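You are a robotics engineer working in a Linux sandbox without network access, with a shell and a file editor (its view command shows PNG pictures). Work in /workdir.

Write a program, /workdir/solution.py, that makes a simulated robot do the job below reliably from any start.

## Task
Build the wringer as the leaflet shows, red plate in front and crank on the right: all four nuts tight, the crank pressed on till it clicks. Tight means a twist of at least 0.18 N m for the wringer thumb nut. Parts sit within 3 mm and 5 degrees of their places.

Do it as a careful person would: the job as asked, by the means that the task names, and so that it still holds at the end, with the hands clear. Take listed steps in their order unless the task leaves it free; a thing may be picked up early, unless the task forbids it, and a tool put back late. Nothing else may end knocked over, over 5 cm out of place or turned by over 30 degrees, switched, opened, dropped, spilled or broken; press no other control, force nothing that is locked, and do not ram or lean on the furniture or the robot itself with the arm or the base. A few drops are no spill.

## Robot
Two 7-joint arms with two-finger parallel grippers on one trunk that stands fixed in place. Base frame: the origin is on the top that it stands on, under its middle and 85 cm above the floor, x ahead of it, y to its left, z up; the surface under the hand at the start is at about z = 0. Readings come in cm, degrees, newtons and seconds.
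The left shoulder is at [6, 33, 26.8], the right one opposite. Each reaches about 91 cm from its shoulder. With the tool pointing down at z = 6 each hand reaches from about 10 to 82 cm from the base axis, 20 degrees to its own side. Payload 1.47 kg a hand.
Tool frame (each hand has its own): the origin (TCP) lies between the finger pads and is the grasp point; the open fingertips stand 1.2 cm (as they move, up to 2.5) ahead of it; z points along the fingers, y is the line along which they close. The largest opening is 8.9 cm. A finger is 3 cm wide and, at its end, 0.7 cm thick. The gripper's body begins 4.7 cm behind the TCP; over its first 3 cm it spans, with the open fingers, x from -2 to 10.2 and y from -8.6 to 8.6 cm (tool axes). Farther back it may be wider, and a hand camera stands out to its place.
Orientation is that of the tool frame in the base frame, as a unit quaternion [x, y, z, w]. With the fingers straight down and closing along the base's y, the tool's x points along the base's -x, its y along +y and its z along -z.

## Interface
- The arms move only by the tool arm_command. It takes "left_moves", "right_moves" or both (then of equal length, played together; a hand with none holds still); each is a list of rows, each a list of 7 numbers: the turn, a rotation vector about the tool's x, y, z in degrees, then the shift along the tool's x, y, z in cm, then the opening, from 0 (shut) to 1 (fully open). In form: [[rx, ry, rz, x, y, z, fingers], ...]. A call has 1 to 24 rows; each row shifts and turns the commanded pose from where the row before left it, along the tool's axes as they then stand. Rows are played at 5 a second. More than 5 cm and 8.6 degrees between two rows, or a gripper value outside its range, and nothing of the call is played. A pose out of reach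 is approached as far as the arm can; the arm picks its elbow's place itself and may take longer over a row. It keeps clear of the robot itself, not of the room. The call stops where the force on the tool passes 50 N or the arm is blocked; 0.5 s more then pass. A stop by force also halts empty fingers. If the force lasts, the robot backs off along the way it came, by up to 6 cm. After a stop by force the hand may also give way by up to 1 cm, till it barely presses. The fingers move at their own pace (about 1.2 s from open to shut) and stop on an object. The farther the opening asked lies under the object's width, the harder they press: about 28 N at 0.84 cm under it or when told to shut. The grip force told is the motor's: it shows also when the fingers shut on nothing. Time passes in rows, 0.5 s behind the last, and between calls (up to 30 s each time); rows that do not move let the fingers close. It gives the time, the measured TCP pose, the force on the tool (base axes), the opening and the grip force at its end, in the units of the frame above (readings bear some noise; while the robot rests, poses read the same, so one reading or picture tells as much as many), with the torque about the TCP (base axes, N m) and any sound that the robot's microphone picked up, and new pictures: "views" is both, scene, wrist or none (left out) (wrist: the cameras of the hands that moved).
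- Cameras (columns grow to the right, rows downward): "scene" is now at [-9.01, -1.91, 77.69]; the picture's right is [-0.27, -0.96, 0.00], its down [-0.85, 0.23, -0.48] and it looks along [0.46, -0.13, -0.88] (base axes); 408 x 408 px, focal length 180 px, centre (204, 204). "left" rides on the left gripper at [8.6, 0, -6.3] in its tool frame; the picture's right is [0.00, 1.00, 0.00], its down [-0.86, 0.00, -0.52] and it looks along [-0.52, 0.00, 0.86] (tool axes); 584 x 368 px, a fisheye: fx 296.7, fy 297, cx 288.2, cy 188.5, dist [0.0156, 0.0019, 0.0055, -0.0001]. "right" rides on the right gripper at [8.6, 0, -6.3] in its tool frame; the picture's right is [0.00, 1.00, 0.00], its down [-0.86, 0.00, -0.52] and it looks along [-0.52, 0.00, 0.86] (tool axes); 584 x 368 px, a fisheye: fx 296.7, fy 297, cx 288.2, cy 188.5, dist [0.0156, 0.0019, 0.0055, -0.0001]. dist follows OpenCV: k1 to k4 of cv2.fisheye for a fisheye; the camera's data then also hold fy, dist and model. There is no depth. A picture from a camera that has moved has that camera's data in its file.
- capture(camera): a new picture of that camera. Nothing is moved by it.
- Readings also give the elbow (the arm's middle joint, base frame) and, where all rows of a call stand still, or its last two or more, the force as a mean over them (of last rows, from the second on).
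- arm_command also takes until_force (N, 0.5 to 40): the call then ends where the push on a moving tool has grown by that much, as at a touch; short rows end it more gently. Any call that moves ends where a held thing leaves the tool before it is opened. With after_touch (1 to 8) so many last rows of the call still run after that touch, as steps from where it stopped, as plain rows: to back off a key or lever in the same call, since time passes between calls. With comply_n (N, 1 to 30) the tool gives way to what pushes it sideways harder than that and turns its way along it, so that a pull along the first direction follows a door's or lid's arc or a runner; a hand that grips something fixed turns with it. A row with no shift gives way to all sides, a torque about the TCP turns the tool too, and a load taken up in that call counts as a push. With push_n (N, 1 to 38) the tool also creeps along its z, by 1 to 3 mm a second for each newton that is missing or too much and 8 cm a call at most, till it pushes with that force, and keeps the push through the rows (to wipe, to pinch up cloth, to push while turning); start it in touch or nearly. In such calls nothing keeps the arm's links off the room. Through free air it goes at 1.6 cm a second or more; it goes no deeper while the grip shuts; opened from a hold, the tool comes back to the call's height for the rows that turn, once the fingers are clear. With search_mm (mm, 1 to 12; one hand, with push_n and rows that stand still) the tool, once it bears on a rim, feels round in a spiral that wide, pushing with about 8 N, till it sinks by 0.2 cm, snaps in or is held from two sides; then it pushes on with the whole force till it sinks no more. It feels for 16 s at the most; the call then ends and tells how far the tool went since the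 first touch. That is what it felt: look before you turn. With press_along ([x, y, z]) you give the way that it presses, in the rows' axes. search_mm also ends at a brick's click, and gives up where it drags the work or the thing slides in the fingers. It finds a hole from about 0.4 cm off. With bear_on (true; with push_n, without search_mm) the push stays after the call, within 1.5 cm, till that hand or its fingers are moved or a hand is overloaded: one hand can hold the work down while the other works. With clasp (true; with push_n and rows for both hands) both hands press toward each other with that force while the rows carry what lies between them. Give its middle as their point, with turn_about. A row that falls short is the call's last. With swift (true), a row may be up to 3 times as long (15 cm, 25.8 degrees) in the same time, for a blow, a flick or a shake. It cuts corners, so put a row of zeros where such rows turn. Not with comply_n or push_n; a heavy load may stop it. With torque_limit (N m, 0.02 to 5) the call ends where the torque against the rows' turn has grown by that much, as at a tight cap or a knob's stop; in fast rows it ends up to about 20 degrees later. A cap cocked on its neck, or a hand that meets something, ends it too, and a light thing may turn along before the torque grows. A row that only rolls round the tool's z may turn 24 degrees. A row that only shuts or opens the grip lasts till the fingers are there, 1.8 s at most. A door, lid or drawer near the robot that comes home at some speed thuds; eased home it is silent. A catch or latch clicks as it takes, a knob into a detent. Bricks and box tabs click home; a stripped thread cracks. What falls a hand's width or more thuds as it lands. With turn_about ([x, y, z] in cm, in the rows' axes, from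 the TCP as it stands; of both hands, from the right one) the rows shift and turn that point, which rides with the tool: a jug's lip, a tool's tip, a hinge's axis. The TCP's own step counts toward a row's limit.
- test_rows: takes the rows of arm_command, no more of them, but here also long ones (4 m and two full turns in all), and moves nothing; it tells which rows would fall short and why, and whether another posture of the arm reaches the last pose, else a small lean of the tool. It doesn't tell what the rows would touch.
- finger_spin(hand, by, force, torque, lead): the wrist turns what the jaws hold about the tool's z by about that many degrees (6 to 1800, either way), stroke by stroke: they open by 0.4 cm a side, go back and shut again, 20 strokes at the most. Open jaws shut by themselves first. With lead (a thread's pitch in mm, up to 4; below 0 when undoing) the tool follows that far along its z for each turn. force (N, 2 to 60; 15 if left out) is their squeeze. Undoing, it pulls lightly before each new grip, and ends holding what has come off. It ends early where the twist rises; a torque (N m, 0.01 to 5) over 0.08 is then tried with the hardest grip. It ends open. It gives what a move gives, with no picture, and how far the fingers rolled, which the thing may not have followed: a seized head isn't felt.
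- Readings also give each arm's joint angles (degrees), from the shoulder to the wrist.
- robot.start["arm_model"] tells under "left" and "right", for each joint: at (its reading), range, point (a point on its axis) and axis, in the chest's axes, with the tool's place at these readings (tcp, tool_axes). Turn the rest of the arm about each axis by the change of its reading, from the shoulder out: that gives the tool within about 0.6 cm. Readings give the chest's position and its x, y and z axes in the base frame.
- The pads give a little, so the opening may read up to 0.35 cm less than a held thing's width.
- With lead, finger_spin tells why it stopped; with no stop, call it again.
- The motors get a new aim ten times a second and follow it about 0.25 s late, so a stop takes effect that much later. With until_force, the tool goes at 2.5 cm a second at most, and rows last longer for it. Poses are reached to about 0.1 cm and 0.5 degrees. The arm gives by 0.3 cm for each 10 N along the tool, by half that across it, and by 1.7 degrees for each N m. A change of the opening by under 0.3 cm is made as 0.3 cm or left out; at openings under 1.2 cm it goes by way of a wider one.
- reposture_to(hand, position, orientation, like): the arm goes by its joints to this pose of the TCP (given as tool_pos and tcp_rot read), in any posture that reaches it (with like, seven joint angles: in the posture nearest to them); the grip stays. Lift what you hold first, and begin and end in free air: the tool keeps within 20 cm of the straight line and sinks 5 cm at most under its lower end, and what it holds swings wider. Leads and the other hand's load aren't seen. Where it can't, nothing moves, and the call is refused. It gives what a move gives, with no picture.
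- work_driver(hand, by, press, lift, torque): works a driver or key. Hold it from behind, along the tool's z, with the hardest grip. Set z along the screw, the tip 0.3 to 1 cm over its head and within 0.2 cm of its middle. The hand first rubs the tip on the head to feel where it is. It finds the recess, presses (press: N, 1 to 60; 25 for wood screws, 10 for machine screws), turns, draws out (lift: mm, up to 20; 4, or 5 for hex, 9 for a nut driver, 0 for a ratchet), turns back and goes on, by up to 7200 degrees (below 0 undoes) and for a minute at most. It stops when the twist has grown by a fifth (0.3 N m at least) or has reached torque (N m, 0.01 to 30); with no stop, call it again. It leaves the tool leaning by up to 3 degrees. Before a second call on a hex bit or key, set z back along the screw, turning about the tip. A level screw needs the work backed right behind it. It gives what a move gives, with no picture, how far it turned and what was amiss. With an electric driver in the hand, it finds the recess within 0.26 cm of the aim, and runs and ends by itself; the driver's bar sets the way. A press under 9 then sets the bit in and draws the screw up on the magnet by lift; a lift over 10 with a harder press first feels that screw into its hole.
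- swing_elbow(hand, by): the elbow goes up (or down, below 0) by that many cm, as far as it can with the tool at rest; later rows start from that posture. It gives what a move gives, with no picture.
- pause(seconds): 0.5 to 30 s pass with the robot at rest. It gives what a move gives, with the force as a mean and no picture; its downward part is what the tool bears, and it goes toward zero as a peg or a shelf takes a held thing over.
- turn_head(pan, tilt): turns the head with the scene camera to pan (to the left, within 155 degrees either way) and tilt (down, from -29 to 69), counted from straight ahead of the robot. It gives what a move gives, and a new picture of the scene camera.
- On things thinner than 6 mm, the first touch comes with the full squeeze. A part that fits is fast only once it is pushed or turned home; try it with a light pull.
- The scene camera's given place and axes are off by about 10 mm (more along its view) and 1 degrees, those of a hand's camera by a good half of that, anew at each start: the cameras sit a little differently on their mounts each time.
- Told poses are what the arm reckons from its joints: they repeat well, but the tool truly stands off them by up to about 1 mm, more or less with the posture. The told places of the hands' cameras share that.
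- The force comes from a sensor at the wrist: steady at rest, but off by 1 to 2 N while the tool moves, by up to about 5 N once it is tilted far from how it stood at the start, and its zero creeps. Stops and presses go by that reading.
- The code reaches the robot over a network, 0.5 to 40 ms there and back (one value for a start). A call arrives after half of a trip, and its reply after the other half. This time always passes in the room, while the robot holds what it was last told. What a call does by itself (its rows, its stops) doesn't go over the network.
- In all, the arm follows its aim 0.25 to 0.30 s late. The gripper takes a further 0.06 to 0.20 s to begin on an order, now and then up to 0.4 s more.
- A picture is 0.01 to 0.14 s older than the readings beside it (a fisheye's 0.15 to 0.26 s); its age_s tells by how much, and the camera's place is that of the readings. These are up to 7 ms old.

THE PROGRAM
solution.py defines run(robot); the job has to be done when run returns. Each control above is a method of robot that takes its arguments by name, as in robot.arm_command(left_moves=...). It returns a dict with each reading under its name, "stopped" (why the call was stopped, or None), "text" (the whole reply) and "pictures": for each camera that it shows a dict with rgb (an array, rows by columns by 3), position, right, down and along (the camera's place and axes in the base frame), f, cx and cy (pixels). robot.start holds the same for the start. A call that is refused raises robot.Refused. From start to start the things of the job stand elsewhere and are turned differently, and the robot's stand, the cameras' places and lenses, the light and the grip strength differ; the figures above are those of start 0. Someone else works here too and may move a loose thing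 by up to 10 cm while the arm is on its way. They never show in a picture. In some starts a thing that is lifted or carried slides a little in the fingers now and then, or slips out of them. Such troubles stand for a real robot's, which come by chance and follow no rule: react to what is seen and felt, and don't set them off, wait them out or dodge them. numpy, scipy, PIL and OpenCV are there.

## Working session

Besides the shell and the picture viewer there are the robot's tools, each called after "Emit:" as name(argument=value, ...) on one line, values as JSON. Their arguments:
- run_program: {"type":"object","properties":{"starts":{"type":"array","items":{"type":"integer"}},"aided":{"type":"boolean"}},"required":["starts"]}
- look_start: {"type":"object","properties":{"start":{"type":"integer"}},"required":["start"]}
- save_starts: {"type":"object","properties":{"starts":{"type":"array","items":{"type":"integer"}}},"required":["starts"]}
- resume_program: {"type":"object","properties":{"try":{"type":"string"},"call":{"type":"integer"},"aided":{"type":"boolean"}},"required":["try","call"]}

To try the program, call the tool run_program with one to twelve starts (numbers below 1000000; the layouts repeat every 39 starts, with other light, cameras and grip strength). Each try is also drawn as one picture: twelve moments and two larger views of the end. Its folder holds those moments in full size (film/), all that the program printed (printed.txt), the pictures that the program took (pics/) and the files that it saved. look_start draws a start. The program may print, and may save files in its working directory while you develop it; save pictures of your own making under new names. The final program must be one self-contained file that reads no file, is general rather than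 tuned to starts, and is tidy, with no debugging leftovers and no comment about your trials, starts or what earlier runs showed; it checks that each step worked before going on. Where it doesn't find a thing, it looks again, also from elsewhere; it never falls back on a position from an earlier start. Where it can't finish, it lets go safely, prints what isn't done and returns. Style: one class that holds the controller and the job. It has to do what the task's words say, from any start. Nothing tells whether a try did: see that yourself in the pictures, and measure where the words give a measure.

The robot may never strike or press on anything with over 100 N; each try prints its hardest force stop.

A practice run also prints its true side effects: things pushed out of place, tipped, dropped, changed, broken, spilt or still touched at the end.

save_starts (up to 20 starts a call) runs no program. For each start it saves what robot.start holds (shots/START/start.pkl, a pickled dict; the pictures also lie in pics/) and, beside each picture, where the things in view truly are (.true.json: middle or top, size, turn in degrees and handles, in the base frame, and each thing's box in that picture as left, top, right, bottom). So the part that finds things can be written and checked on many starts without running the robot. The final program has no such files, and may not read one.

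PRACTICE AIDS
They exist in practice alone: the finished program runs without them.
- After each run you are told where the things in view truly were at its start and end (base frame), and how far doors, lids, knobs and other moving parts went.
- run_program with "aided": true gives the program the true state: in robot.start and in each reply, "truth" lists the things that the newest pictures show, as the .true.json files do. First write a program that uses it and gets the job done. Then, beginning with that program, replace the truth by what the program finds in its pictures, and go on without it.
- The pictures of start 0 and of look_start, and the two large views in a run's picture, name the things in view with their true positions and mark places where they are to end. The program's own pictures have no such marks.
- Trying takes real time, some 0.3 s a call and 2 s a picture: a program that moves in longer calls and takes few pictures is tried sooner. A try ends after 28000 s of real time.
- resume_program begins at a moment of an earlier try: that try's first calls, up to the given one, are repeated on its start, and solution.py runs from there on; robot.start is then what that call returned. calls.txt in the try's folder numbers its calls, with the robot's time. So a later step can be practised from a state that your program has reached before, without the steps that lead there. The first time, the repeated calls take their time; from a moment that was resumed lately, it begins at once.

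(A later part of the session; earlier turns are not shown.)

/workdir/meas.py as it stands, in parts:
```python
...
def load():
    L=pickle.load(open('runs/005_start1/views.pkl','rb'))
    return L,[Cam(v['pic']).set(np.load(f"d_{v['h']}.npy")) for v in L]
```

Emit:
run_program(starts=[1,2,10,12,16,19,21,30])

```text
start 1: the program ran to its end; ended at 114 s after 49 calls; force stops 0; side effects: none; picture: runs/008_start1/film.png
truly, at the start (base frame, cm): wringer bed middle [32.1, -12.6, 7.8], turned -90.0 degrees; bearing block middle [49.0, 25.7, 2.4], turned 0.0 degrees; blue spring middle [31.5, 23.0, 1.5], turned -90.0 degrees; bearing block middle [43.5, 25.7, 2.4], turned 0.0 degrees; blue spring middle [31.5, 28.2, 1.5], turned -90.0 degrees; pressure plate middle [37.7, 25.7, 0.9], turned 0.0 degrees; black roller middle [36.5, 7.5, 2.5], turned -90.0 degrees; bearing block middle [49.0, -57.7, 2.4], turned 0.0 degrees; blue spring middle [31.5, -55.0, 1.5], turned -90.0 degrees; bearing block middle [43.5, -57.7, 2.4], turned 0.0 degrees; blue spring middle [31.5, -60.2, 1.5], turned -90.0 degrees; pressure plate middle [37.7, -57.7, 0.9], turned 0.0 degrees; cream roller middle [37.2, -39.5, 2.5], turned -90.0 degrees; white drip pan middle [43.0, -47.7, 1.0], turned 0.0 degrees; wringer bridge middle [36.5, 15.7, 1.6], turned 0.0 degrees; wringer thumb nut middle [25.0, 22.7, 1.1], turned -90.0 degrees
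truly, at the end (base frame, cm): wringer bed middle [32.1, -12.6, 7.8], turned -90.0 degrees; bearing block middle [49.0, 25.7, 2.4], turned 0.0 degrees; blue spring middle [31.5, 23.0, 1.5], turned -90.0 degrees; bearing block middle [43.5, 25.7, 2.4], turned 0.0 degrees; blue spring middle [31.5, 28.2, 1.5], turned -90.0 degrees; pressure plate middle [37.7, 25.7, 0.9], turned 0.0 degrees; black roller middle [36.5, 7.5, 2.5], turned -90.0 degrees; bearing block middle [49.0, -57.7, 2.4], turned 0.0 degrees; blue spring middle [31.5, -55.0, 1.5], turned -90.0 degrees; bearing block middle [43.5, -57.7, 2.4], turned 0.0 degrees; blue spring middle [31.5, -60.2, 1.5], turned -90.0 degrees; pressure plate middle [37.7, -57.7, 0.9], turned 0.0 degrees; cream roller middle [37.2, -39.5, 2.5], turned -90.0 degrees; white drip pan middle [43.0, -47.7, 1.0], turned 0.0 degrees; wringer bridge middle [36.5, 15.7, 1.6], turned 0.0 degrees; wringer thumb nut middle [25.0, 22.7, 1.1], turned -90.0 degrees
left 0 12 10 [-0.  0.  0.  0.  0. -0.  0.] 0.0
left 1 10 12 [ 0.55 -0.07  0.07  0.02 -0.45 -0.41  0.  ] 0.02
left 2 12 12 [ 0.46  0.26 -0.23 -0.25 -0.62 -0.74  0.  ] 0.03
left 3 8 12 [ 0.36  0.36 -0.26 -0.31 -0.68 -0.69  0.04] 0.05
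left 4 9 12 [ 0.42  0.36 -0.22 -0.31 -0.66 -0.66  0.06] 0.05
left 5 6 12 [ 0.47  0.27 -0.04 -0.25 -0.66 -0.61  0.11] 0.06
left 6 8 12 [ 0.42  0.3  -0.14 -0.28 -0.68 -0.64  0.09] 0.06
left 7 8 12 [ 0.43  0.3  -0.1  -0.27 -0.67 -0.62  0.1 ] 0.07
left 8 13 15 [ 0.42  0.29 -0.1  -0.27 -0.68 -0.63  0.1 ] 0.06
right 0 3 3 [ 0.  0.  0. -0.  0. -0.  0.] 0.0
right 1 8 8 [ 0.26  0.53  0.53 -0.42 -0.62  0.75 -0.  ] 0.01
right 2 8 8 [ 0.37  0.02  0.04 -0.36 -0.32  0.61 -0.  ] 0.1
right 3 8 8 [ 0.41  0.06  0.08 -0.36 -0.29  0.68 -0.02] 0.08
right 4 9 9 [ 0.38  0.04  0.08 -0.33 -0.29  0.73 -0.  ] 0.09
right 5 8 9 [ 0.37  0.02  0.11 -0.32 -0.31  0.72  0.01] 0.08
right 6 9 10 [ 0.36  0.01  0.1  -0.32 -0.31  0.7   0.01] 0.09
right 7 10 10 [ 0.36  0.06 -0.01 -0.34 -0.34  0.78  0.04] 0.13
right 8 15 13 [ 0.31  0.08 -0.   -0.34 -0.36  0.78  0.04] 0.12

start 2: the program ran to its end; ended at 114 s after 49 calls; force stops 0; side effects: none; picture: runs/008_start2/film.png
truly, at the start (base frame, cm): wringer bed middle [32.0, -8.5, 7.8], turned -90.0 degrees; bearing block middle [49.0, 30.7, 2.4], turned 0.0 degrees; blue spring middle [24.4, 41.3, 1.1], turned 85.0 degrees; bearing block middle [43.5, 30.7, 2.4], turned 0.0 degrees; blue spring middle [31.5, 33.2, 1.5], turned -90.0 degrees; pressure plate middle [37.7, 30.7, 0.9], turned 0.0 degrees; black roller middle [36.5, 12.5, 2.5], turned -90.0 degrees; bearing block middle [49.0, -52.7, 2.4], turned 0.0 degrees; blue spring middle [31.5, -50.0, 1.5], turned -90.0 degrees; bearing block middle [43.5, -52.7, 2.4], turned 0.0 degrees; blue spring middle [31.5, -55.2, 1.5], turned -90.0 degrees; pressure plate middle [37.7, -52.7, 0.9], turned 0.0 degrees; cream roller middle [37.3, -34.5, 2.5], turned -90.0 degrees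; white drip pan middle [43.0, -42.7, 1.0], turned 0.0 degrees; wringer bridge middle [36.5, 20.7, 1.6], turned 0.0 degrees; wringer thumb nut middle [25.0, 27.7, 1.1], turned -90.0 degrees
truly, at the end (base frame, cm): wringer bed middle [32.0, -8.5, 7.8], turned -90.0 degrees; bearing block middle [49.0, 30.7, 2.4], turned 0.0 degrees; blue spring middle [24.4, 41.3, 1.1], turned 85.0 degrees; bearing block middle [43.5, 30.7, 2.4], turned 0.0 degrees; blue spring middle [31.5, 33.2, 1.5], turned -90.0 degrees; pressure plate middle [37.7, 30.7, 0.9], turned 0.0 degrees; black roller middle [36.5, 12.5, 2.5], turned -90.0 degrees; bearing block middle [49.0, -52.7, 2.4], turned 0.0 degrees; blue spring middle [31.5, -50.0, 1.5], turned -90.0 degrees; bearing block middle [43.5, -52.7, 2.4], turned 0.0 degrees; blue spring middle [31.5, -55.2, 1.5], turned -90.0 degrees; pressure plate middle [37.7, -52.7, 0.9], turned 0.0 degrees; cream roller middle [37.3, -34.5, 2.5], turned -90.0 degrees; white drip pan middle [43.0, -42.7, 1.0], turned 0.0 degrees; wringer bridge middle [36.5, 20.7, 1.6], turned 0.0 degrees; wringer thumb nut middle [25.0, 27.7, 1.1], turned -90.0 degrees
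left 0 8 8 [ 0.  0.  0. -0. -0.  0.  0.] 0.0
left 1 8 8 [-1.04  0.3   0.44 -0.32 -0.4   0.72 -0.  ] 0.03
left 2 10 8 [-0.95  0.72 -0.05 -0.57 -0.33  0.83  0.01] 0.04
left 3 8 8 [-1.15  1.03 -0.37 -0.73 -0.44  0.86  0.06] 0.06
left 4 10 10 [-1.11  0.98 -0.41 -0.7  -0.42  0.92  0.06] 0.08
left 5 6 10 [-1.06  0.91 -0.28 -0.67 -0.4   0.95  0.07] 0.07
left 6 9 11 [-1.06  0.91 -0.28 -0.67 -0.4   0.95  0.07] 0.07
left 7 8 11 [-1.05  0.89 -0.3  -0.66 -0.39  0.95  0.07] 0.08
left 8 12 12 [-1.06  0.84 -0.31 -0.65 -0.39  0.89  0.05] 0.09
right 0 11 7 [-0.  0.  0. -0.  0.  0.  0.] 0.0
right 1 10 10 [ 0.22  0.23 -0.2   0.14 -0.28  0.2  -0.  ] 0.01
right 2 8 10 [ 0.15  0.35 -0.47 -0.16 -0.45 -0.2   0.  ] 0.04
right 3 8 10 [ 0.11  0.38 -0.48 -0.18 -0.49 -0.16  0.05] 0.05
right 4 12 12 [ 0.05  0.3  -0.46 -0.13 -0.51 -0.2   0.04] 0.06
right 5 6 12 [ 0.07  0.34 -0.5  -0.16 -0.49 -0.2   0.02] 0.06
right 6 8 12 [ 0.07  0.35 -0.52 -0.17 -0.49 -0.2   0.01] 0.08
right 7 8 12 [ 0.05  0.33 -0.51 -0.15 -0.5  -0.19  0.03] 0.09
right 8 12 12 [-0.06  0.38 -0.53 -0.17 -0.55 -0.13  0.04] 0.13

start 10: the program ran to its end; ended at 112 s after 49 calls; force stops 0; side effects: none; picture: runs/008_start10/film.png
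truly, at the start (base frame, cm): wringer bed middle [29.8, -13.2, 7.8], turned -86.0 degrees; bearing block middle [49.0, 25.7, 2.4], turned 0.0 degrees; blue spring middle [23.9, 35.3, 1.1], turned -148.0 degrees; bearing block middle [43.5, 25.7, 2.4], turned 0.0 degrees; blue spring middle [31.5, 28.2, 1.5], turned -90.0 degrees; pressure plate middle [37.7, 25.7, 0.9], turned 0.0 degrees; black roller middle [36.5, 7.5, 2.5], turned -90.0 degrees; bearing block middle [49.0, -57.7, 2.4], turned 0.0 degrees; blue spring middle [31.5, -55.0, 1.5], turned -90.0 degrees; bearing block middle [43.5, -57.7, 2.4], turned 0.0 degrees; blue spring middle [31.5, -60.2, 1.5], turned -90.0 degrees; pressure plate middle [37.7, -57.7, 0.9], turned 0.0 degrees; cream roller middle [37.3, -39.5, 2.5], turned -90.0 degrees; white drip pan middle [43.0, -47.7, 1.0], turned 0.0 degrees; wringer bridge middle [36.5, 15.7, 1.6], turned 0.0 degrees; wringer thumb nut middle [25.0, 22.7, 1.1], turned -90.0 degrees
truly, at the end (base frame, cm): wringer bed middle [29.8, -13.2, 7.8], turned -86.0 degrees; bearing block middle [49.0, 25.7, 2.4], turned 0.0 degrees; blue spring middle [23.9, 35.3, 1.1], turned -148.0 degrees; bearing block middle [43.5, 25.7, 2.4], turned 0.0 degrees; blue spring middle [31.5, 28.2, 1.5], turned -90.0 degrees; pressure plate middle [37.7, 25.7, 0.9], turned 0.0 degrees; black roller middle [36.5, 7.5, 2.5], turned -90.0 degrees; bearing block middle [49.0, -57.7, 2.4], turned 0.0 degrees; blue spring middle [31.5, -55.0, 1.5], turned -90.0 degrees; bearing block middle [43.5, -57.7, 2.4], turned 0.0 degrees; blue spring middle [31.5, -60.2, 1.5], turned -90.0 degrees; pressure plate middle [37.7, -57.7, 0.9], turned 0.0 degrees; cream roller middle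 [37.3, -39.5, 2.5], turned -90.0 degrees; white drip pan middle [43.0, -47.7, 1.0], turned 0.0 degrees; wringer bridge middle [36.5, 15.7, 1.6], turned 0.0 degrees; wringer thumb nut middle [25.0, 22.7, 1.1], turned -90.0 degrees
left 0 10 8 [-0.  0.  0. -0.  0.  0. -0.] 0.0
left 1 9 9 [-0.44  0.19  0.18  0.04  0.41 -0.33  0.  ] 0.07
left 2 10 11 [-0.39 -0.13 -0.03  0.33  0.64  0.27  0.  ] 0.07
left 3 8 11 [-0.58 -0.13 -0.03  0.29  0.51  0.22  0.12] 0.1
left 4 10 13 [-0.56 -0.27 -0.02  0.37  0.53  0.22  0.12] 0.1
left 5 6 13 [-0.58 -0.25 -0.06  0.36  0.51  0.13  0.12] 0.1
left 6 6 13 [-0.59 -0.21 -0.06  0.34  0.51  0.14  0.13] 0.11
left 7 8 13 [-0.64 -0.19 -0.14  0.32  0.48  0.15  0.13] 0.15
left 8 10 14 [-0.65 -0.19 -0.16  0.33  0.47  0.15  0.12] 0.14
right 0 3 3 [ 0. -0. -0. -0.  0. -0. -0.] 0.0
right 1 8 8 [-0.16 -0.13 -0.18  0.45  0.03 -0.48  0.  ] 0.01
right 2 8 8 [-0.07 -0.3  -0.13  0.76  0.32  0.04  0.  ] 0.05
right 3 8 8 [-0.23 -0.12 -0.26  0.65  0.24  0.19  0.08] 0.09
right 4 8 8 [-0.11 -0.2  -0.03  0.72  0.27  0.27  0.11] 0.11
right 5 8 8 [-0.11 -0.17 -0.04  0.71  0.27  0.26  0.11] 0.1
right 6 8 8 [-0.09 -0.19 -0.06  0.71  0.27  0.25  0.1 ] 0.12
right 7 7 8 [-0.08 -0.18 -0.06  0.7   0.27  0.25  0.1 ] 0.11
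right 8 12 8 [-0.04 -0.22 -0.04  0.72  0.29  0.23  0.1 ] 0.11

start 12: the program ran to its end; ended at 125 s after 106 calls; force stops 0; side effects: wr bed is still touched; picture: runs/008_start12/film.png
truly, at the start (base frame, cm): wringer bed middle [32.5, -13.3, 7.8], turned -88.0 degrees; bearing block middle [49.0, 25.7, 2.4], turned 0.0 degrees; blue spring middle [31.5, 23.0, 1.5], turned -90.0 degrees; bearing block middle [43.5, 25.7, 2.4], turned 0.0 degrees; blue spring middle [31.5, 28.2, 1.5], turned -90.0 degrees; pressure plate middle [37.7, 25.7, 0.9], turned 0.0 degrees; black roller middle [36.5, 7.5, 2.5], turned -90.0 degrees; bearing block middle [48.5, -57.7, 2.4], turned -1.0 degrees; blue spring middle [31.0, -54.7, 1.5], turned -91.0 degrees; bearing block middle [43.0, -57.6, 2.4], turned -1.0 degrees; blue spring middle [31.0, -59.9, 1.5], turned -91.0 degrees; pressure plate middle [37.2, -57.5, 0.9], turned -1.0 degrees; cream roller middle [37.0, -39.3, 2.5], turned -91.0 degrees; white drip pan middle [42.6, -47.6, 1.0], turned -1.0 degrees; wringer bridge middle [36.5, 15.7, 1.6], turned 0.0 degrees; wringer thumb nut middle [25.0, 22.7, 1.1], turned -90.0 degrees
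truly, at the end (base frame, cm): wringer bed middle [32.5, -13.3, 7.8], turned -88.0 degrees; bearing block middle [49.0, 25.7, 2.4], turned 0.0 degrees; blue spring middle [31.5, 23.0, 1.5], turned -90.0 degrees; bearing block middle [43.5, 25.7, 2.4], turned 0.0 degrees; blue spring middle [31.5, 28.2, 1.5], turned -90.0 degrees; pressure plate middle [37.7, 25.7, 0.9], turned 0.0 degrees; black roller middle [36.5, 7.5, 2.5], turned -90.0 degrees; bearing block middle [48.5, -57.7, 2.4], turned -1.0 degrees; blue spring middle [31.0, -54.7, 1.5], turned -91.0 degrees; bearing block middle [43.0, -57.6, 2.4], turned -1.0 degrees; blue spring middle [31.0, -59.9, 1.5], turned -91.0 degrees; pressure plate middle [37.2, -57.5, 0.9], turned -1.0 degrees; cream roller middle [37.0, -39.3, 2.5], turned -91.0 degrees; white drip pan middle [42.6, -47.6, 1.0], turned -1.0 degrees; wringer bridge middle [36.5, 15.7, 1.6], turned 0.0 degrees; wringer thumb nut middle [25.0, 22.7, 1.1], turned -90.0 degrees
0 degrees)
   [text] 87 left hand out of reach, approached as far as the arm can: row 1 (row 1: the arm would meet the other arm; short by 0.4 cm and 6.0 degrees)
   [text] 88 left hand out of reach, approached as far as the arm can: row 1 (row 1: the arm would meet the other arm; short by 0.5 cm and 7.0 degrees)
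   [text] 89 left hand out of reach, approached as far as the arm can: row 1 (row 1: the arm would meet the other arm; short by 0.5 cm and 7.0 degrees)
   [text] 90 left hand out of reach, approached as far as the arm can: row 1 (row 1: the arm would meet the other arm; short by 0.5 cm and 7.0 degrees)
   [text] 91 left hand out of reach, approached as far as the arm can: row 1 (row 1: the arm would meet the other arm; short by 0.5 cm and 7.0 degrees)
   [stop] 96 stopped in row 5 (right hand): the arm was blocked (forearm on something outside); the commanded pose is now the measured one
   [text] 96 right hand out of reach, approached as far as the arm can: row 4 (row 4: the arm would meet the robot's body; short by 0.0 cm and 5.0 degrees)
   [text] 97 right hand out of reach, approached as far as the arm can: row 1 (row 1: joint 7 at its end (1 is at the shoulder); short by 0.1 cm and 7.0 degrees)
   [text] 98 right hand out of reach, approached as far as the arm can: row 1 (row 1: joint 7 at its end (1 is at the shoulder); short by 0.1 cm and 7.0 degrees)
   [text] 99 right hand out of reach, approached as far as the arm can: row 1 (row 1: joint 7 at its end (1 is at the shoulder); short by 0.1 cm and 7.0 degrees)
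   [text] 100 right hand out of reach, approached as far as the arm can: row 1 (row 1: joint 7 at its end (1 is at the shoulder); short by 0.1 cm and 7.0 degrees)
   [text] 102 right hand out of reach, approached as far as the arm can: row 1 (row 1: the arm would meet the robot's body; short by 1.9 cm and 6.0 degrees)
   [text] 103 right hand out of reach, approached as far as the arm can: row 1 (row 1: the arm would meet the robot's body; short by 1.0 cm and 3.0 degrees)
   [text] 104 right hand out of reach, approached as far as the arm can: row 1 (row 1: the arm would meet the robot's body; short by 1.0 cm and 3.0 degrees)
   [text] 105 right hand out of reach, approached as far as the arm can: row 1 (row 1: the arm would meet the robot's body; short by 1.0 cm and 3.0 degrees)
   [text] 106 right hand out of reach, approached as far as the arm can: row 1 (row 1: the arm would meet the robot's body; short by 1.0 cm and 3.0 degrees)

start 16: the program ran to its end; ended at 114 s after 50 calls; force stops 0; side effects: none; picture: runs/008_start16/film.png
truly, at the start (base frame, cm): wringer bed middle [32.0, -13.5, 7.8], turned -90.0 degrees; bearing block middle [49.0, 25.7, 2.4], turned 0.0 degrees; blue spring middle [31.5, 23.0, 1.5], turned -90.0 degrees; bearing block middle [43.5, 25.7, 2.4], turned 0.0 degrees; blue spring middle [24.3, 35.5, 1.1], turned 104.0 degrees; pressure plate middle [37.7, 25.7, 0.9], turned 0.0 degrees; black roller middle [36.5, 7.5, 2.5], turned -90.0 degrees; bearing block middle [49.0, -57.7, 2.4], turned 0.0 degrees; blue spring middle [31.5, -55.0, 1.5], turned -90.0 degrees; bearing block middle [43.5, -57.7, 2.4], turned 0.0 degrees; blue spring middle [31.5, -60.2, 1.5], turned -90.0 degrees; pressure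 plate middle [37.7, -57.7, 0.9], turned 0.0 degrees; cream roller middle [37.3, -39.5, 2.5], turned -90.0 degrees; white drip pan middle [43.0, -47.7, 1.0], turned 0.0 degrees; wringer bridge middle [36.5, 15.7, 1.6], turned 0.0 degrees; wringer thumb nut middle [25.0, 22.7, 1.1], turned -90.0 degrees
truly, at the end (base frame, cm): wringer bed middle [32.0, -13.5, 7.8], turned -90.0 degrees; bearing block middle [49.0, 25.7, 2.4], turned 0.0 degrees; blue spring middle [31.5, 23.0, 1.5], turned -90.0 degrees; bearing block middle [43.5, 25.7, 2.4], turned 0.0 degrees; blue spring middle [24.3, 35.5, 1.1], turned 104.0 degrees; pressure plate middle [37.7, 25.7, 0.9], turned 0.0 degrees; black roller middle [36.5, 7.5, 2.5], turned -90.0 degrees; bearing block middle [49.0, -57.7, 2.4], turned 0.0 degrees; blue spring middle [31.5, -55.0, 1.5], turned -90.0 degrees; bearing block middle [43.5, -57.7, 2.4], turned 0.0 degrees; blue spring middle [31.5, -60.2, 1.5], turned -90.0 degrees; pressure plate middle [37.7, -57.7, 0.9], turned 0.0 degrees; cream roller middle [37.3, -39.5, 2.5], turned -90.0 degrees; white drip pan middle [43.0, -47.7, 1.0], turned 0.0 degrees; wringer bridge middle [36.5, 15.7, 1.6], turned 0.0 degrees; wringer thumb nut middle [25.0, 22.7, 1.1], turned -90.0 degrees
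left 0 8 8 [-0.  0.  0. -0.  0. -0. -0.] 0.0
left 1 8 8 [-0.49  0.24 -0.07  0.41  0.32  0.27  0.  ] 0.03
left 2 11 11 [-0.34  0.12 -0.05  0.59  0.54  0.92  0.  ] 0.07
left 3 9 12 [-0.37  0.04  0.16  0.62  0.46  1.    0.11] 0.1
left 4 10 14 [-0.29  0.07  0.32  0.61  0.48  1.04  0.13] 0.1
left 5 6 14 [-0.31  0.08  0.29  0.61  0.47  0.98  0.13] 0.11
left 6 6 14 [-0.31  0.12  0.29  0.58  0.47  1.    0.13] 0.11
left 7 8 14 [-0.32  0.13  0.31  0.59  0.45  1.01  0.15] 0.13
left 8 10 15 [-0.31  0.1   0.3   0.6   0.46  0.98  0.14] 0.12
right 0 3 3 [-0.  0. -0. -0. -0.  0. -0.] 0.0
right 1 9 9 [-0.14 -0.06  0.06  0.12 -0.36  0.03 -0.  ] 0.01
right 2 7 9 [-0.04 -0.38  0.1   0.3  -0.28 -0.07 -0.  ] 0.04
right 3 8 9 [-0.13 -0.43  0.13  0.32 -0.38 -0.11  0.06] 0.06
right 4 8 9 [-0.13 -0.38  0.17  0.29 -0.4  -0.15  0.05] 0.07
right 5 6 9 [-0.11 -0.39  0.21  0.31 -0.41 -0.13  0.09] 0.07
right 6 8 9 [-0.15 -0.41  0.18  0.31 -0.43 -0.16  0.08] 0.1
right 7 6 9 [-0.15 -0.41  0.17  0.31 -0.43 -0.17  0.06] 0.13
right 8 9 9 [-0.15 -0.4   0.18  0.3  -0.43 -0.16  0.07] 0.1

start 19: the program ran to its end; ended at 112 s after 50 calls; force stops 0; side effects: none; picture: runs/008_start19/film.png
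truly, at the start (base frame, cm): wringer bed middle [31.9, -13.7, 7.8], turned -96.0 degrees; bearing block middle [49.0, 25.7, 2.4], turned 0.0 degrees; blue spring middle [30.2, 36.0, 1.1], turned -17.0 degrees; bearing block middle [43.5, 25.7, 2.4], turned 0.0 degrees; blue spring middle [31.5, 28.2, 1.5], turned -90.0 degrees; pressure plate middle [37.7, 25.7, 0.9], turned 0.0 degrees; black roller middle [36.5, 7.5, 2.5], turned -90.0 degrees; bearing block middle [48.3, -56.5, 2.4], turned 1.0 degrees; blue spring middle [30.8, -54.1, 1.5], turned -89.0 degrees; bearing block middle [42.8, -56.6, 2.4], turned 1.0 degrees; blue spring middle [30.8, -59.3, 1.5], turned -89.0 degrees; pressure plate middle [37.0, -56.7, 0.9], turned 1.0 degrees; cream roller middle [36.3, -38.5, 2.5], turned -89.0 degrees; white drip pan middle [42.2, -46.6, 1.0], turned 1.0 degrees; wringer bridge middle [36.5, 15.7, 1.6], turned 0.0 degrees; wringer thumb nut middle [25.0, 22.7, 1.1], turned -90.0 degrees
truly, at the end (base frame, cm): wringer bed middle [31.9, -13.7, 7.8], turned -96.0 degrees; bearing block middle [49.0, 25.7, 2.4], turned 0.0 degrees; blue spring middle [30.2, 36.0, 1.1], turned -17.0 degrees; bearing block middle [43.5, 25.7, 2.4], turned 0.0 degrees; blue spring middle [31.5, 28.2, 1.5], turned -90.0 degrees; pressure plate middle [37.7, 25.7, 0.9], turned 0.0 degrees; black roller middle [36.5, 7.5, 2.5], turned -90.0 degrees; bearing block middle [48.3, -56.5, 2.4], turned 1.0 degrees; blue spring middle [30.8, -54.1, 1.5], turned -89.0 degrees; bearing block middle [42.8, -56.6, 2.4], turned 1.0 degrees; blue spring middle [30.8, -59.3, 1.5], turned -89.0 degrees; pressure plate middle [37.0, -56.7, 0.9], turned 1.0 degrees; cream roller middle [36.3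, -38.5, 2.5], turned -89.0 degrees; white drip pan middle [42.2, -46.6, 1.0], turned 1.0 degrees; wringer bridge middle [36.5, 15.7, 1.6], turned 0.0 degrees; wringer thumb nut middle [25.0, 22.7, 1.1], turned -90.0 degrees
left 0 8 8 [-0.  0. -0. -0. -0.  0.  0.] 0.0
left 1 8 8 [-0.07  0.26 -0.06  0.41 -0.64  0.8  -0.  ] 0.04
left 2 8 8 [-0.08  0.21 -0.2   0.42 -0.62  0.83 -0.  ] 0.06
left 3 8 8 [-0.21  0.21 -0.14  0.41 -0.75  0.92  0.11] 0.07
left 4 7 8 [-0.18  0.18 -0.13  0.42 -0.74  0.91  0.12] 0.09
left 5 8 8 [-0.16  0.19 -0.16  0.41 -0.73  0.9   0.11] 0.08
left 6 8 8 [-0.18  0.21 -0.24  0.39 -0.73  0.87  0.09] 0.11
left 7 8 8 [-0.18  0.25 -0.29  0.37 -0.71  0.86  0.07] 0.1
left 8 10 10 [-0.18  0.22 -0.3   0.37 -0.71  0.84  0.06] 0.11
right 0 3 3 [-0.  0.  0.  0.  0.  0. -0.] 0.0
right 1 9 9 [ 0.96  0.48  0.28  0.07 -0.35  0.1  -0.  ] 0.01
right 2 8 9 [ 1.15  0.03  0.03  0.31 -0.    0.24 -0.  ] 0.06
right 3 8 9 [ 1.1   0.06 -0.04  0.29 -0.02  0.2  -0.01] 0.06
right 4 8 9 [ 1.03 -0.03  0.12  0.36 -0.05  0.12 -0.02] 0.07
right 5 6 9 [ 1.04 -0.06  0.17  0.38 -0.05  0.12 -0.01] 0.08
right 6 8 9 [ 1.07 -0.03  0.21  0.37 -0.04  0.14 -0.  ] 0.07
right 7 7 9 [ 1.12 -0.04  0.21  0.37 -0.03  0.17  0.01] 0.1
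right 8 10 9 [ 1.13 -0.01  0.23  0.36 -0.03  0.17  0.01] 0.11

start 21: the program ran to its end; ended at 111 s after 49 calls; force stops 0; side effects: none; picture: runs/008_start21/film.png
truly, at the start (base frame, cm): wringer bed middle [32.3, -13.1, 7.8], turned -90.0 degrees; bearing block middle [49.0, 25.7, 2.4], turned 0.0 degrees; blue spring middle [31.5, 23.0, 1.5], turned -90.0 degrees; bearing block middle [43.5, 25.7, 2.4], turned 0.0 degrees; blue spring middle [31.5, 28.2, 1.5], turned -90.0 degrees; pressure plate middle [37.7, 25.7, 0.9], turned 0.0 degrees; black roller middle [36.5, 7.5, 2.5], turned -90.0 degrees; bearing block middle [49.0, -57.7, 2.4], turned 0.0 degrees; blue spring middle [31.5, -55.0, 1.5], turned -90.0 degrees; bearing block middle [43.5, -57.7, 2.4], turned 0.0 degrees; blue spring middle [31.5, -60.2, 1.5], turned -90.0 degrees; pressure plate middle [37.7, -57.7, 0.9], turned 0.0 degrees; cream roller middle [37.3, -39.5, 2.5], turned -90.0 degrees; white drip pan middle [43.0, -47.7, 1.0], turned 0.0 degrees; wringer bridge middle [36.5, 15.7, 1.6], turned 0.0 degrees; wringer thumb nut middle [25.0, 22.7, 1.1], turned -90.0 degrees
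truly, at the end (base frame, cm): wringer bed middle [32.3, -13.1, 7.8], turned -90.0 degrees; bearing block middle [49.0, 25.7, 2.4], turned 0.0 degrees; blue spring middle [31.5, 23.0, 1.5], turned -90.0 degrees; bearing block middle [43.5, 25.7, 2.4], turned 0.0 degrees; blue spring middle [31.5, 28.2, 1.5], turned -90.0 degrees; pressure plate middle [37.7, 25.7, 0.9], turned 0.0 degrees; black roller middle [36.5, 7.5, 2.5], turned -90.0 degrees; bearing block middle [49.0, -57.7, 2.4], turned 0.0 degrees; blue spring middle [31.5, -55.0, 1.5], turned -90.0 degrees; bearing block middle [43.5, -57.7, 2.4], turned 0.0 degrees; blue spring middle [31.5, -60.2, 1.5], turned -90.0 degrees; pressure plate middle [37.7, -57.7, 0.9], turned 0.0 degrees; cream roller middle [37.3, -39.5, 2.5], turned -90.0 degrees; white drip pan middle [43.0, -47.7, 1.0], turned 0.0 degrees; wringer bridge middle [36.5, 15.7, 1.6], turned 0.0 degrees; wringer thumb nut middle [25.0, 22.7, 1.1], turned -90.0 degrees
left 0 11 7 [ 0. -0.  0. -0.  0.  0. -0.] 0.02
left 1 10 8 [ 0.02 -0.16 -0.26  0.36 -0.34 -0.21  0.  ] 0.04
left 2 7 8 [-0.01  0.04 -0.39  0.21 -0.37 -0.26  0.01] 0.07
left 3 8 8 [-0.08 -0.19 -0.18  0.32 -0.44 -0.38  0.05] 0.07
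left 4 8 8 [-0.17 -0.22 -0.11  0.34 -0.49 -0.43  0.03] 0.08
left 5 8 8 [-0.23 -0.2  -0.11  0.34 -0.54 -0.47  0.05] 0.09
left 6 8 8 [-0.21 -0.21 -0.12  0.34 -0.52 -0.46  0.05] 0.08
left 7 8 8 [-0.21 -0.25 -0.12  0.36 -0.53 -0.47  0.06] 0.09
left 8 8 8 [-0.19 -0.26 -0.11  0.37 -0.52 -0.48  0.06] 0.1
right 0 3 3 [ 0. -0. -0. -0. -0.  0. -0.] 0.0
right 1 9 9 [-0.17  0.73  0.24  0.38  0.26 -0.25  0.  ] 0.0
right 2 10 9 [-0.06  0.3   0.19  0.73  0.54 -0.01 -0.  ] 0.03
right 3 8 9 [-0.09  0.22  0.31  0.8   0.48  0.12  0.08] 0.07
right 4 8 9 [-0.17  0.37  0.06  0.67  0.47  0.03  0.05] 0.07
right 5 6 9 [-0.12  0.29  0.14  0.72  0.49  0.07  0.07] 0.1
right 6 9 10 [-0.09  0.31  0.16  0.72  0.5   0.1   0.08] 0.08
right 7 10 10 [-0.11  0.33  0.15  0.71  0.5   0.1   0.08] 0.08
right 8 12 10 [-0.13  0.37  0.14  0.7   0.49  0.11  0.08] 0.08

start 30: the program ran to its end; ended at 118 s after 94 calls; force stops 0; side effects: none; picture: runs/008_start30/film.png
truly, at the start (base frame, cm): wringer bed middle [30.6, -8.2, 7.8], turned -85.0 degrees; bearing block middle [49.0, 30.7, 2.4], turned 0.0 degrees; blue spring middle [31.5, 28.0, 1.5], turned -90.0 degrees; bearing block middle [43.5, 30.7, 2.4], turned 0.0 degrees; blue spring middle [31.5, 33.2, 1.5], turned -90.0 degrees; pressure plate middle [37.7, 30.7, 0.9], turned 0.0 degrees; black roller middle [36.5, 12.5, 2.5], turned -90.0 degrees; bearing block middle [47.7, -52.3, 2.4], turned 0.0 degrees; blue spring middle [30.2, -49.5, 1.5], turned -90.0 degrees; bearing block middle [42.2, -52.3, 2.4], turned 0.0 degrees; blue spring middle [30.2, -54.7, 1.5], turned -90.0 degrees; pressure plate middle [36.4, -52.3, 0.9], turned 0.0 degrees; cream roller middle [36.1, -34.1, 2.5], turned -90.0 degrees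; white drip pan middle [41.8, -42.3, 1.0], turned 0.0 degrees; wringer bridge middle [36.5, 20.7, 1.6], turned 0.0 degrees; wringer thumb nut middle [25.0, 27.7, 1.1], turned -90.0 degrees
truly, at the end (base frame, cm): wringer bed middle [30.6, -8.2, 7.8], turned -85.0 degrees; bearing block middle [49.0, 30.7, 2.4], turned 0.0 degrees; blue spring middle [31.5, 28.0, 1.5], turned -90.0 degrees; bearing block middle [43.5, 30.7, 2.4], turned 0.0 degrees; blue spring middle [31.5, 33.2, 1.5], turned -90.0 degrees; pressure plate middle [37.7, 30.7, 0.9], turned 0.0 degrees; black roller middle [36.5, 12.5, 2.5], turned -90.0 degrees; bearing block middle [47.7, -52.3, 2.4], turned 0.0 degrees; blue spring middle [30.2, -49.5, 1.5], turned -90.0 degrees; bearing block middle [42.2, -52.3, 2.4], turned 0.0 degrees; blue spring middle [30.2, -54.7, 1.5], turned -90.0 degrees; pressure plate middle [36.4, -52.3, 0.9], turned 0.0 degrees; cream roller middle [36.1, -34.1, 2.5], turned -90.0 degrees; white drip pan middle [41.8, -42.3, 1.0], turned 0.0 degrees; wringer bridge middle [36.5, 20.7, 1.6], turned 0.0 degrees; wringer thumb nut middle [25.0, 27.7, 1.1], turned -90.0 degrees
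and out of reach, approached as far as the arm can: row 1 (row 1: the arm would meet the robot's body; short by 0.2 cm and 8.0 degrees)
   [text] 71 right hand out of reach, approached as far as the arm can: row 1 (row 1: the arm would meet the robot's body; short by 3.2 cm and 0.0 degrees)
   [text] 72 right hand out of reach, approached as far as the arm can: row 1 (row 1: the arm would meet the robot's body; short by 0.4 cm and 8.0 degrees)
   [text] 73 right hand out of reach, approached as far as the arm can: row 1 (row 1: the arm would meet the robot's body; short by 0.4 cm and 8.0 degrees)
   [text] 74 right hand out of reach, approached as far as the arm can: row 1 (row 1: the arm would meet the robot's body; short by 0.4 cm and 8.0 degrees)
   [text] 75 right hand out of reach, approached as far as the arm can: row 1 (row 1: the arm would meet the robot's body; short by 0.4 cm and 8.0 degrees)
   [text] 84 right hand out of reach, approached as far as the arm can: row 4 (row 4: the arm would meet the robot's body; short by 0.0 cm and 5.0 degrees)
   [text] 85 right hand out of reach, approached as far as the arm can: row 1 (row 1: joint 7 at its end (1 is at the shoulder); short by 0.0 cm and 7.0 degrees)
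   [text] 86 right hand out of reach, approached as far as the arm can: row 1 (row 1: joint 7 at its end (1 is at the shoulder); short by 0.0 cm and 7.0 degrees)
   [text] 87 right hand out of reach, approached as far as the arm can: row 1 (row 1: joint 7 at its end (1 is at the shoulder); short by 0.0 cm and 7.0 degrees)
   [text] 88 right hand out of reach, approached as far as the arm can: row 1 (row 1: joint 7 at its end (1 is at the shoulder); short by 0.0 cm and 7.0 degrees)
   [text] 90 right hand out of reach, approached as far as the arm can: row 1 (row 1: the arm would meet the robot's body; short by 2.1 cm and 7.0 degrees)
   [text] 91 right hand out of reach, approached as far as the arm can: row 1 (row 1: the arm would meet the robot's body; short by 1.0 cm and 3.0 degrees)
   [text] 92 right hand out of reach, approached as far as the arm can: row 1 (row 1: the arm would meet the robot's body; short by 1.0 cm and 3.0 degrees)
   [text] 93 right hand out of reach, approached as far as the arm can: row 1 (row 1: the arm would meet the robot's body; short by 1.0 cm and 3.0 degrees)
   [text] 94 right hand out of reach, approached as far as the arm can: row 1 (row 1: the arm would meet the robot's body; short by 1.0 cm and 3.0 degrees)
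```

```bash
cd /workdir && python - <<'EOF'
import pickle,numpy as np
for s in range(39):
    st=pickle.load(open(f'shots/{s}/start.pkl','rb'))
    print(s,np.round(st['left_tool_pos']),np.round(st['left_joint angles']),np.round(st['right_tool_pos']),np.round(st['right_joint angles']))
for s in (12,1):
  L=pickle.load(open(f'runs/008_start{s}/views.pkl','rb'))
  for i,v in enumerate(L): print(i,v['h'],v['p'].round(0),v['j'])
st=pickle.load(open(f'shots/1/start.pkl','rb')); print(st['arm_model'])
EOF
head -c 1500 runs/008_start12/printed.txt
```

```text
0 [39.  4. 31.] [  40.   -8.    0.  113.    0.   75. -139.] [ 14. -72.  31.] [-77. -15.  -2. 119.  -0.  76. 101.]
1 [39.  3. 32.] [  32.   -7.    9.  110.    1.   78. -139.] [ 25. -68.  29.] [-64. -15.   2. 123.   1.  72. 118.]
2 [38.  9. 29.] [  48.  -15.  -10.  122.   -3.   72. -141.] [ 30. -65.  30.] [-72. -16.  16. 120.   4.  75. 122.]
3 [39.  3. 29.] [  32.   -7.   10.  114.    1.   72. -139.] [ 36. -29.  35.] [  72.  -50.  -39.  125.  -29.   97. -139.]
4 [49.  3. 30.] [  14.   10.   24.   93.   -4.   77. -142.] [ 25. -68.  33.] [-60. -15.  -1. 116.  -0.  79. 118.]
5 [39.  6. 31.] [  40.  -11.   -1.  115.   -0.   76. -141.] [ 25. -68.  28.] [-60. -15.  -2. 124.  -1.  71. 118.]
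6 [39.  6. 33.] [  33.  -11.    6.  112.    1.   79. -142.] [ 13. -72.  36.] [-76. -15.  -2. 112.  -1.  84. 101.]
7 [46.  2. 32.] [  24.    6.   14.   96.   -2.   79. -141.] [  9. -73.  29.] [-85. -15.  -1. 123.  -0.  72.  94.]
8 [46.  6. 26.] [  27.    1.    7.  111.   -0.   68. -146.] [ 37. -28.  30.] [  72.  -49.  -42.  132.  -30.   88. -138.]
9 [39.  5. 33.] [  34.   -9.    6.  109.    1.   79. -140.] [ 25. -68.  29.] [-65. -15.   2. 122.   1.  73. 117.]
10 [46. -0. 35.] [  25.   10.   16.   85.   -3.   86. -139.] [ 25. -68.  32.] [-61. -15.  -1. 117.  -0.  78. 118.]
11 [39.  5. 30.] [  40.   -9.    0.  116.    0.   74. -140.] [ 41. -22.  31.] [  78.  -36.  -46.  125.  -25.   83. -138.]
12 [46.  1. 30.] [  28.    7.   11.   96.   -1.   77. -140.] [ 41. -34.  25.] [  68.  -47.  -53.  134.  -36.   81. -148.]
13 [44. 14. 26.] [  40.  -10.  -13.  122.   -2.   68. -152.] [ 36. -28.  34.] [  71.  -49.  -39.  126.  -28.   95. -139.]
14 [38. 10. 29.] [  49.  -16.  -11.  123.   -3.   73. -141.] [ 38. -26.  30.] [  73.  -45.  -43.  130.  -29.   86. -138.]
15 [46. -1. 26.] [  28.   10.   14.  100.   -2.   70. -138.] [ 25. -68.  34.] [-60. -15.  -2. 114.  -0.  81. 119.]
16 [39.  6. 29.] [  32.  -10.    7.  117.    2.   73. -141.] [ 50. -42.  25.] [-64.  -8.  50. 119.   7.  67. 163.]
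17 [46.  1. 28.] [  28.    7.   11.  100.   -1.   73. -141.] [  8. -73.  33.] [-86. -15.  -1. 116.  -0.  79.  93.]
18 [39.  3. 30.] [  32.   -7.   10.  112.    1.   75. -139.] [ 35. -30.  32.] [  69.  -53.  -38.  131.  -30.   95. -140.]
19 [46.  5. 26.] [  28.    3.    8.  109.   -0.   68. -144.] [ 25. -68.  25.] [-64. -14.   2. 128.   0.  66. 118.]
20 [46.  2. 31.] [  24.    5.   14.   98.   -1.   77. -142.] [ 26. -68.  29.] [-65. -15.   4. 123.   1.  72. 119.]
21 [39.  4. 30.] [  40.   -8.    1.  115.    0.   74. -139.] [ 37. -39.  30.] [-47. -36.  27. 133.  16.  81. 152.]
22 [52.  3. 33.] [  12.   16.   25.   82.   -7.   83. -143.] [ 14. -72.  32.] [-76. -15.  -3. 118.  -1.  77. 102.]
23 [38. 10. 30.] [  38.  -16.   -1.  121.   -0.   75. -144.] [ 40. -24.  27.] [  75.  -40.  -47.  132.  -29.   79. -138.]
24 [39.  6. 31.] [  40.  -12.   -1.  116.   -0.   76. -141.] [ 25. -68.  32.] [-58. -15.  -3. 117.  -1.  78. 120.]
25 [39.  7. 28.] [  40.  -12.   -1.  121.   -0.   71. -141.] [ 33. -22.  36.] [  59.  -41.  -23.  127.  -15.   91. -139.]
26 [51.  3. 35.] [  10.   14.   28.   81.   -6.   87. -142.] [ 13. -72.  26.] [-78. -14.  -1. 126.  -0.  68. 101.]
27 [46.  6. 25.] [  29.    2.    6.  112.   -0.   66. -146.] [ 25. -68.  33.] [-64. -15.   2. 116.   0.  79. 117.]
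28 [51.  3. 29.] [  11.   14.   26.   92.   -6.   76. -142.] [ 25. -68.  34.] [-60. -15.  -2. 114.  -0.  81. 118.]
29 [44. 16. 29.] [  40.  -13.  -14.  120.   -3.   72. -152.] [ 41. -22.  27.] [  77.  -37.  -48.  131.  -27.   77. -138.]
30 [37. 12. 32.] [  61.  -21.  -22.  122.   -8.   78. -138.] [ 38. -26.  32.] [  73.  -44.  -42.  128.  -28.   88. -139.]
31 [39.  6. 30.] [  35.  -10.    4.  116.    1.   74. -141.] [ 13. -72.  34.] [-78. -15.  -1. 114.  -0.  81. 101.]
32 [46.  6. 23.] [  18.    3.   16.  114.   -1.   63. -145.] [ 37. -28.  34.] [  72.  -48.  -39.  126.  -28.   94. -139.]
33 [46.  3. 30.] [  24.    4.   13.  100.   -1.   76. -142.] [ 25. -68.  28.] [-61. -15.  -1. 124.  -0.  70. 118.]
34 [46.  2. 29.] [  28.    5.   10.  100.   -1.   74. -142.] [ 36. -29.  32.] [  70.  -52.  -40.  131.  -30.   93. -139.]
35 [51.  0. 28.] [  16.   17.   23.   88.   -7.   76. -140.] [ 36. -29.  34.] [  71.  -50.  -39.  127.  -29.   95. -139.]
36 [39.  4. 30.] [  32.   -8.    8.  114.    1.   74. -140.] [ 25. -69.  29.] [-62. -15.  -0. 123.  -0.  72. 118.]
37 [46. -1. 27.] [  30.   10.   11.   97.   -2.   73. -138.] [ 25. -68.  29.] [-60. -15.  -2. 122.  -1.  73. 118.]
38 [52.  7. 27.] [   4.   11.   28.   98.   -5.   72. -146.] [ 47. -31.  26.] [  74.  -27.  -60.  122.  -24.   73. -156.]
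0 left [36. 33. 28.] [-11.3, -49.6, 8.7, 151.7, 8.7, 62.8, -7.7]
1 left [41. 20. 20.] [3.7, -18.0, 15.4, 139.5, 5.8, 58.1, -29.7]
2 left [38. 19. 20.] [13.0, -21.0, 9.8, 142.6, 4.2, 58.0, -70.3]
3 left [38. 27. 15.] [11.6, -21.1, -12.5, 153.2, 23.1, 49.7, -105.5]
4 left [47. 23. 18.] [-3.9, 5.6, 17.0, 116.5, 1.7, 72.8, 12.6]
5 left [36. 23. 15.] [1.8, -37.1, 22.6, 165.5, 13.8, 35.9, 11.6]
6 left [40. 25. 18.] [-15.4, -21.4, 27.8, 144.0, 11.7, 55.6, 49.1]
7 left [38. 21. 16.] [-30.1, -24.0, 56.0, 141.9, 7.1, 58.3, 108.3]
8 left [39. 27. 21.] [-25.1, -31.3, 32.4, 145.0, 18.3, 63.1, 85.0]
9 right [ 39. -33.  26.] [135.4, -110.2, -30.4, 124.5, -69.1, 156.0, -174.9]
10 right [ 39. -33.  26.] [135.4, -110.2, -30.4, 124.5, -69.1, 156.0, -174.9]
11 right [ 39. -33.  26.] [135.3, -110.5, -30.3, 124.7, -69.2, 156.1, -175.5]
12 right [ 36. -29.  23.] [138.8, -106.0, -43.5, 131.6, -66.3, 156.4, -175.4]
13 right [ 36. -29.  24.] [139.2, -103.9, -42.5, 130.2, -64.7, 156.2, -175.6]
14 right [ 36. -29.  24.] [139.2, -103.9, -42.5, 130.2, -64.7, 156.2, -175.6]
15 right [ 36. -29.  24.] [139.2, -103.9, -42.5, 130.2, -64.7, 156.2, -175.6]
16 right [ 36. -29.  24.] [139.2, -103.9, -42.5, 130.2, -64.7, 156.2, -175.6]
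17 right [ 36. -29.  24.] [139.2, -103.9, -42.5, 130.2, -64.7, 156.2, -175.6]
18 left [33. -7. 27.] [-60.4, -27.5, 105.3, 95.8, 17.5, 86.4, 131.8]
19 left [33. -7. 26.] [-60.1, -27.2, 105.4, 95.9, 17.0, 86.0, 130.3]
20 right [ 32. -13.  27.] [158.8, -90.2, -47.9, 119.3, -60.4, 140.3, -160.0]
21 right [ 32. -13.  27.] [172.3, -102.5, -36.3, 121.8, -66.9, 156.4, -175.4]
0 left [36. 33. 28.] [-13.5, -49.9, 10.1, 151.7, 10.6, 63.0, -9.7]
1 left [37. 20. 20.] [2.7, -24.6, 18.4, 144.5, 8.9, 59.5, -29.5]
2 left [36. 19. 20.] [12.2, -26.7, 12.5, 147.0, 6.2, 59.2, -70.0]
3 left [36. 27. 15.] [13.0, -27.1, -14.4, 157.9, 20.5, 50.4, -103.7]
4 left [44. 23. 18.] [-7.9, 0.7, 21.4, 122.1, 3.1, 72.1, 12.3]
5 left [34. 22. 15.] [2.0, -45.1, 26.6, 168.8, 19.1, 40.5, 10.7]
6 left [38. 24. 18.] [-18.9, -28.6, 31.9, 148.2, 17.7, 58.0, 45.2]
7 left [36. 20. 16.] [-33.5, -37.0, 60.6, 145.3, 20.0, 62.2, 99.4]
8 left [36. 27. 21.] [-28.1, -39.4, 35.4, 148.4, 23.2, 67.4, 80.9]
9 right [ 36. -33.  28.] [-1.0, -49.1, 0.8, 151.9, 0.6, 62.1, -0.3]
10 right [ 44. -55.  20.] [-19.1, -3.4, -11.3, 125.8, -0.7, 57.8, 14.7]
11 right [ 39. -59.  20.] [-25.1, -8.8, -12.6, 131.5, -2.1, 56.8, 53.4]
12 right [ 39. -51.  15.] [-25.9, -16.3, 6.4, 150.7, -29.0, 42.0, 91.6]
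13 right [ 47. -55.  18.] [-11.2, 12.3, -14.8, 108.2, -3.7, 73.3, -24.4]
14 right [ 37. -57.  15.] [-14.4, -16.6, -27.3, 149.7, 4.5, 33.8, -44.8]
15 right [ 42. -55.  18.] [-6.4, -6.4, -25.0, 131.5, -3.5, 54.4, -74.3]
16 right [ 38. -57.  16.] [-4.1, -2.0, -38.2, 129.1, 11.2, 62.9, -138.0]
17 right [ 38. -50.  21.] [-3.3, -21.2, -23.7, 139.6, -9.4, 60.3, -111.1]
18 left [ 32. -13.  27.] [-70.9, -44.0, 106.4, 75.8, 30.3, 99.1, 130.2]
19 left [ 32. -13.  27.] [-43.3, -16.4, 102.4, 107.2, 3.3, 61.7, 59.1]
20 right [ 32. -13.  27.] [-37.6, -55.5, 59.3, 127.1, 29.7, 91.1, 95.5]
21 right [ 32. -13.  27.] [-2.9, -51.4, 36.6, 146.6, 23.7, 65.6, 18.1]
{'left': {'at': [32.52, -7.2, 8.68, 109.57, 1.11, 77.58, -139.12], 'range': [[-175.0, 175.0], [-116.0, 118.0], [-175.0, 175.0], [-3.0, 181.0], [-175.0, 175.0], [-95.0, 178.0], [-175.0, 175.0]], 'point': [[6.0, 33.0, 0.0], [6.0, 33.0, 0.0], [2.9, 34.97, 29.07], [6.82, 31.54, 29.72], [33.27, 8.44, 29.91], [33.27, 8.44, 29.91], [39.01, 3.47, 20.2]], 'axis': [[0.0, 0.0, -1.0], [0.5376, 0.8432, 0.0], [0.1057, -0.0674, -0.9921], [0.6576, 0.7531, 0.0189], [-0.7382, 0.6392, 0.2155], [0.6546, 0.756, 0.0], [0.0004, -0.0003, 1.0]], 'slides': [False, False, False, False, False, False, False], 'tcp': [39.0, 3.47, 5.22], 'tool_axes': [[-1.0, 0.0002, 0.0004], [0.0002, 1.0, 0.0003], [-0.0004, 0.0003, -1.0]]}, 'right': {'at': [-64.05, -15.06, 2.27, 122.77, 0.62, 72.31, 117.91], 'range': [[-175.0, 175.0], [-116.0, 118.0], [-175.0, 175.0], [-3.0, 181.0], [-175.0, 175.0], [-95.0, 178.0], [-175.0, 175.0]], 'point': [[6.0, -33.0, 0.0], [6.0, -33.0, 0.0], [2.67, -26.15, 28.3], [5.07, -30.62, 29.66], [21.54, -61.48, 26.62], [21.54, -61.48, 26.62], [25.1, -68.19, 16.92]], 'axis': [[0.0, 0.0, 1.0], [0.8992, 0.4376, 0.0], [-0.1137, 0.2337, 0.9657], [0.8818, 0.4715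, -0.0103], [0.4464, -0.8415, -0.3043], [0.8834, 0.4687, 0.0], [-0.0002, 0.0003, -1.0]], 'slides': [False, False, False, False, False, False, False], 'tcp': [25.1, -68.19, 1.94], 'tool_axes': [[-1.0, -0.0007, 0.0002], [-0.0007, 1.0, 0.0003], [-0.0002, 0.0003, -1.0]]}}
left 0 8 8 [-0.  0.  0.  0. -0.  0.  0.] 0.0
left 1 8 8 [-0.   -0.13 -0.24  0.55 -0.4   0.1  -0.  ] 0.04
left 2 7 8 [-0.03 -0.05 -0.57  0.45 -0.37  0.15  0.  ] 0.06
left 3 8 8 [-0.15  0.11 -0.67  0.35 -0.46  0.21  0.06] 0.08
left 4 8 8 [-0.04  0.05 -0.65  0.37 -0.41  0.23  0.09] 0.09
left 5 8 8 [-0.1   0.13 -0.77  0.33 -0.42  0.17  0.06] 0.09
left 6 8 8 [-0.17  0.14 -0.82  0.32 -0.46  0.11  0.04] 0.12
left 7 8 8 [-0.17  0.1  -0.82  0.34 -0.46  0.09  0.04] 0.11
left 8 10 10 [-0.18  0.12 -0.83  0.33 -0.47  0.12  0.05] 0.13
   [text] 20 right hand out of reach, approached as far as the arm can: row 11 (row 11: the arm would meet the robot's body; short by 0.1 cm and 4.0 degrees)
   [text] 21 right hand out of reach, approached as far as the arm can: row 1 (row 1: the arm would meet the robot's body; short by 0.2 cm and 7.0 degrees)
   [text] 22 right hand out of reach, approached as far as the arm can: row 1 (row 1: the arm would meet the robot's body; short by 0.2 cm and 7.0 degrees)
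   [text] 23 right hand out of reach, approached as far as the arm can: row 1 (row 1: the arm would meet the robot's body; short by 0.2 cm and 7.0 degrees)
   [text] 24 right hand out of reach, approached as far as the arm can: row 1 (row 1: the arm would meet the robot's body; short by 0.2 cm and 7.0 degrees)
   [text] 25 right hand out of reach, approached as far as the arm can: row 1 (row 1: the arm would meet the robot's body; short by 0.2 cm and 7.0 degrees)
   [text] 27 right hand out of reac
```

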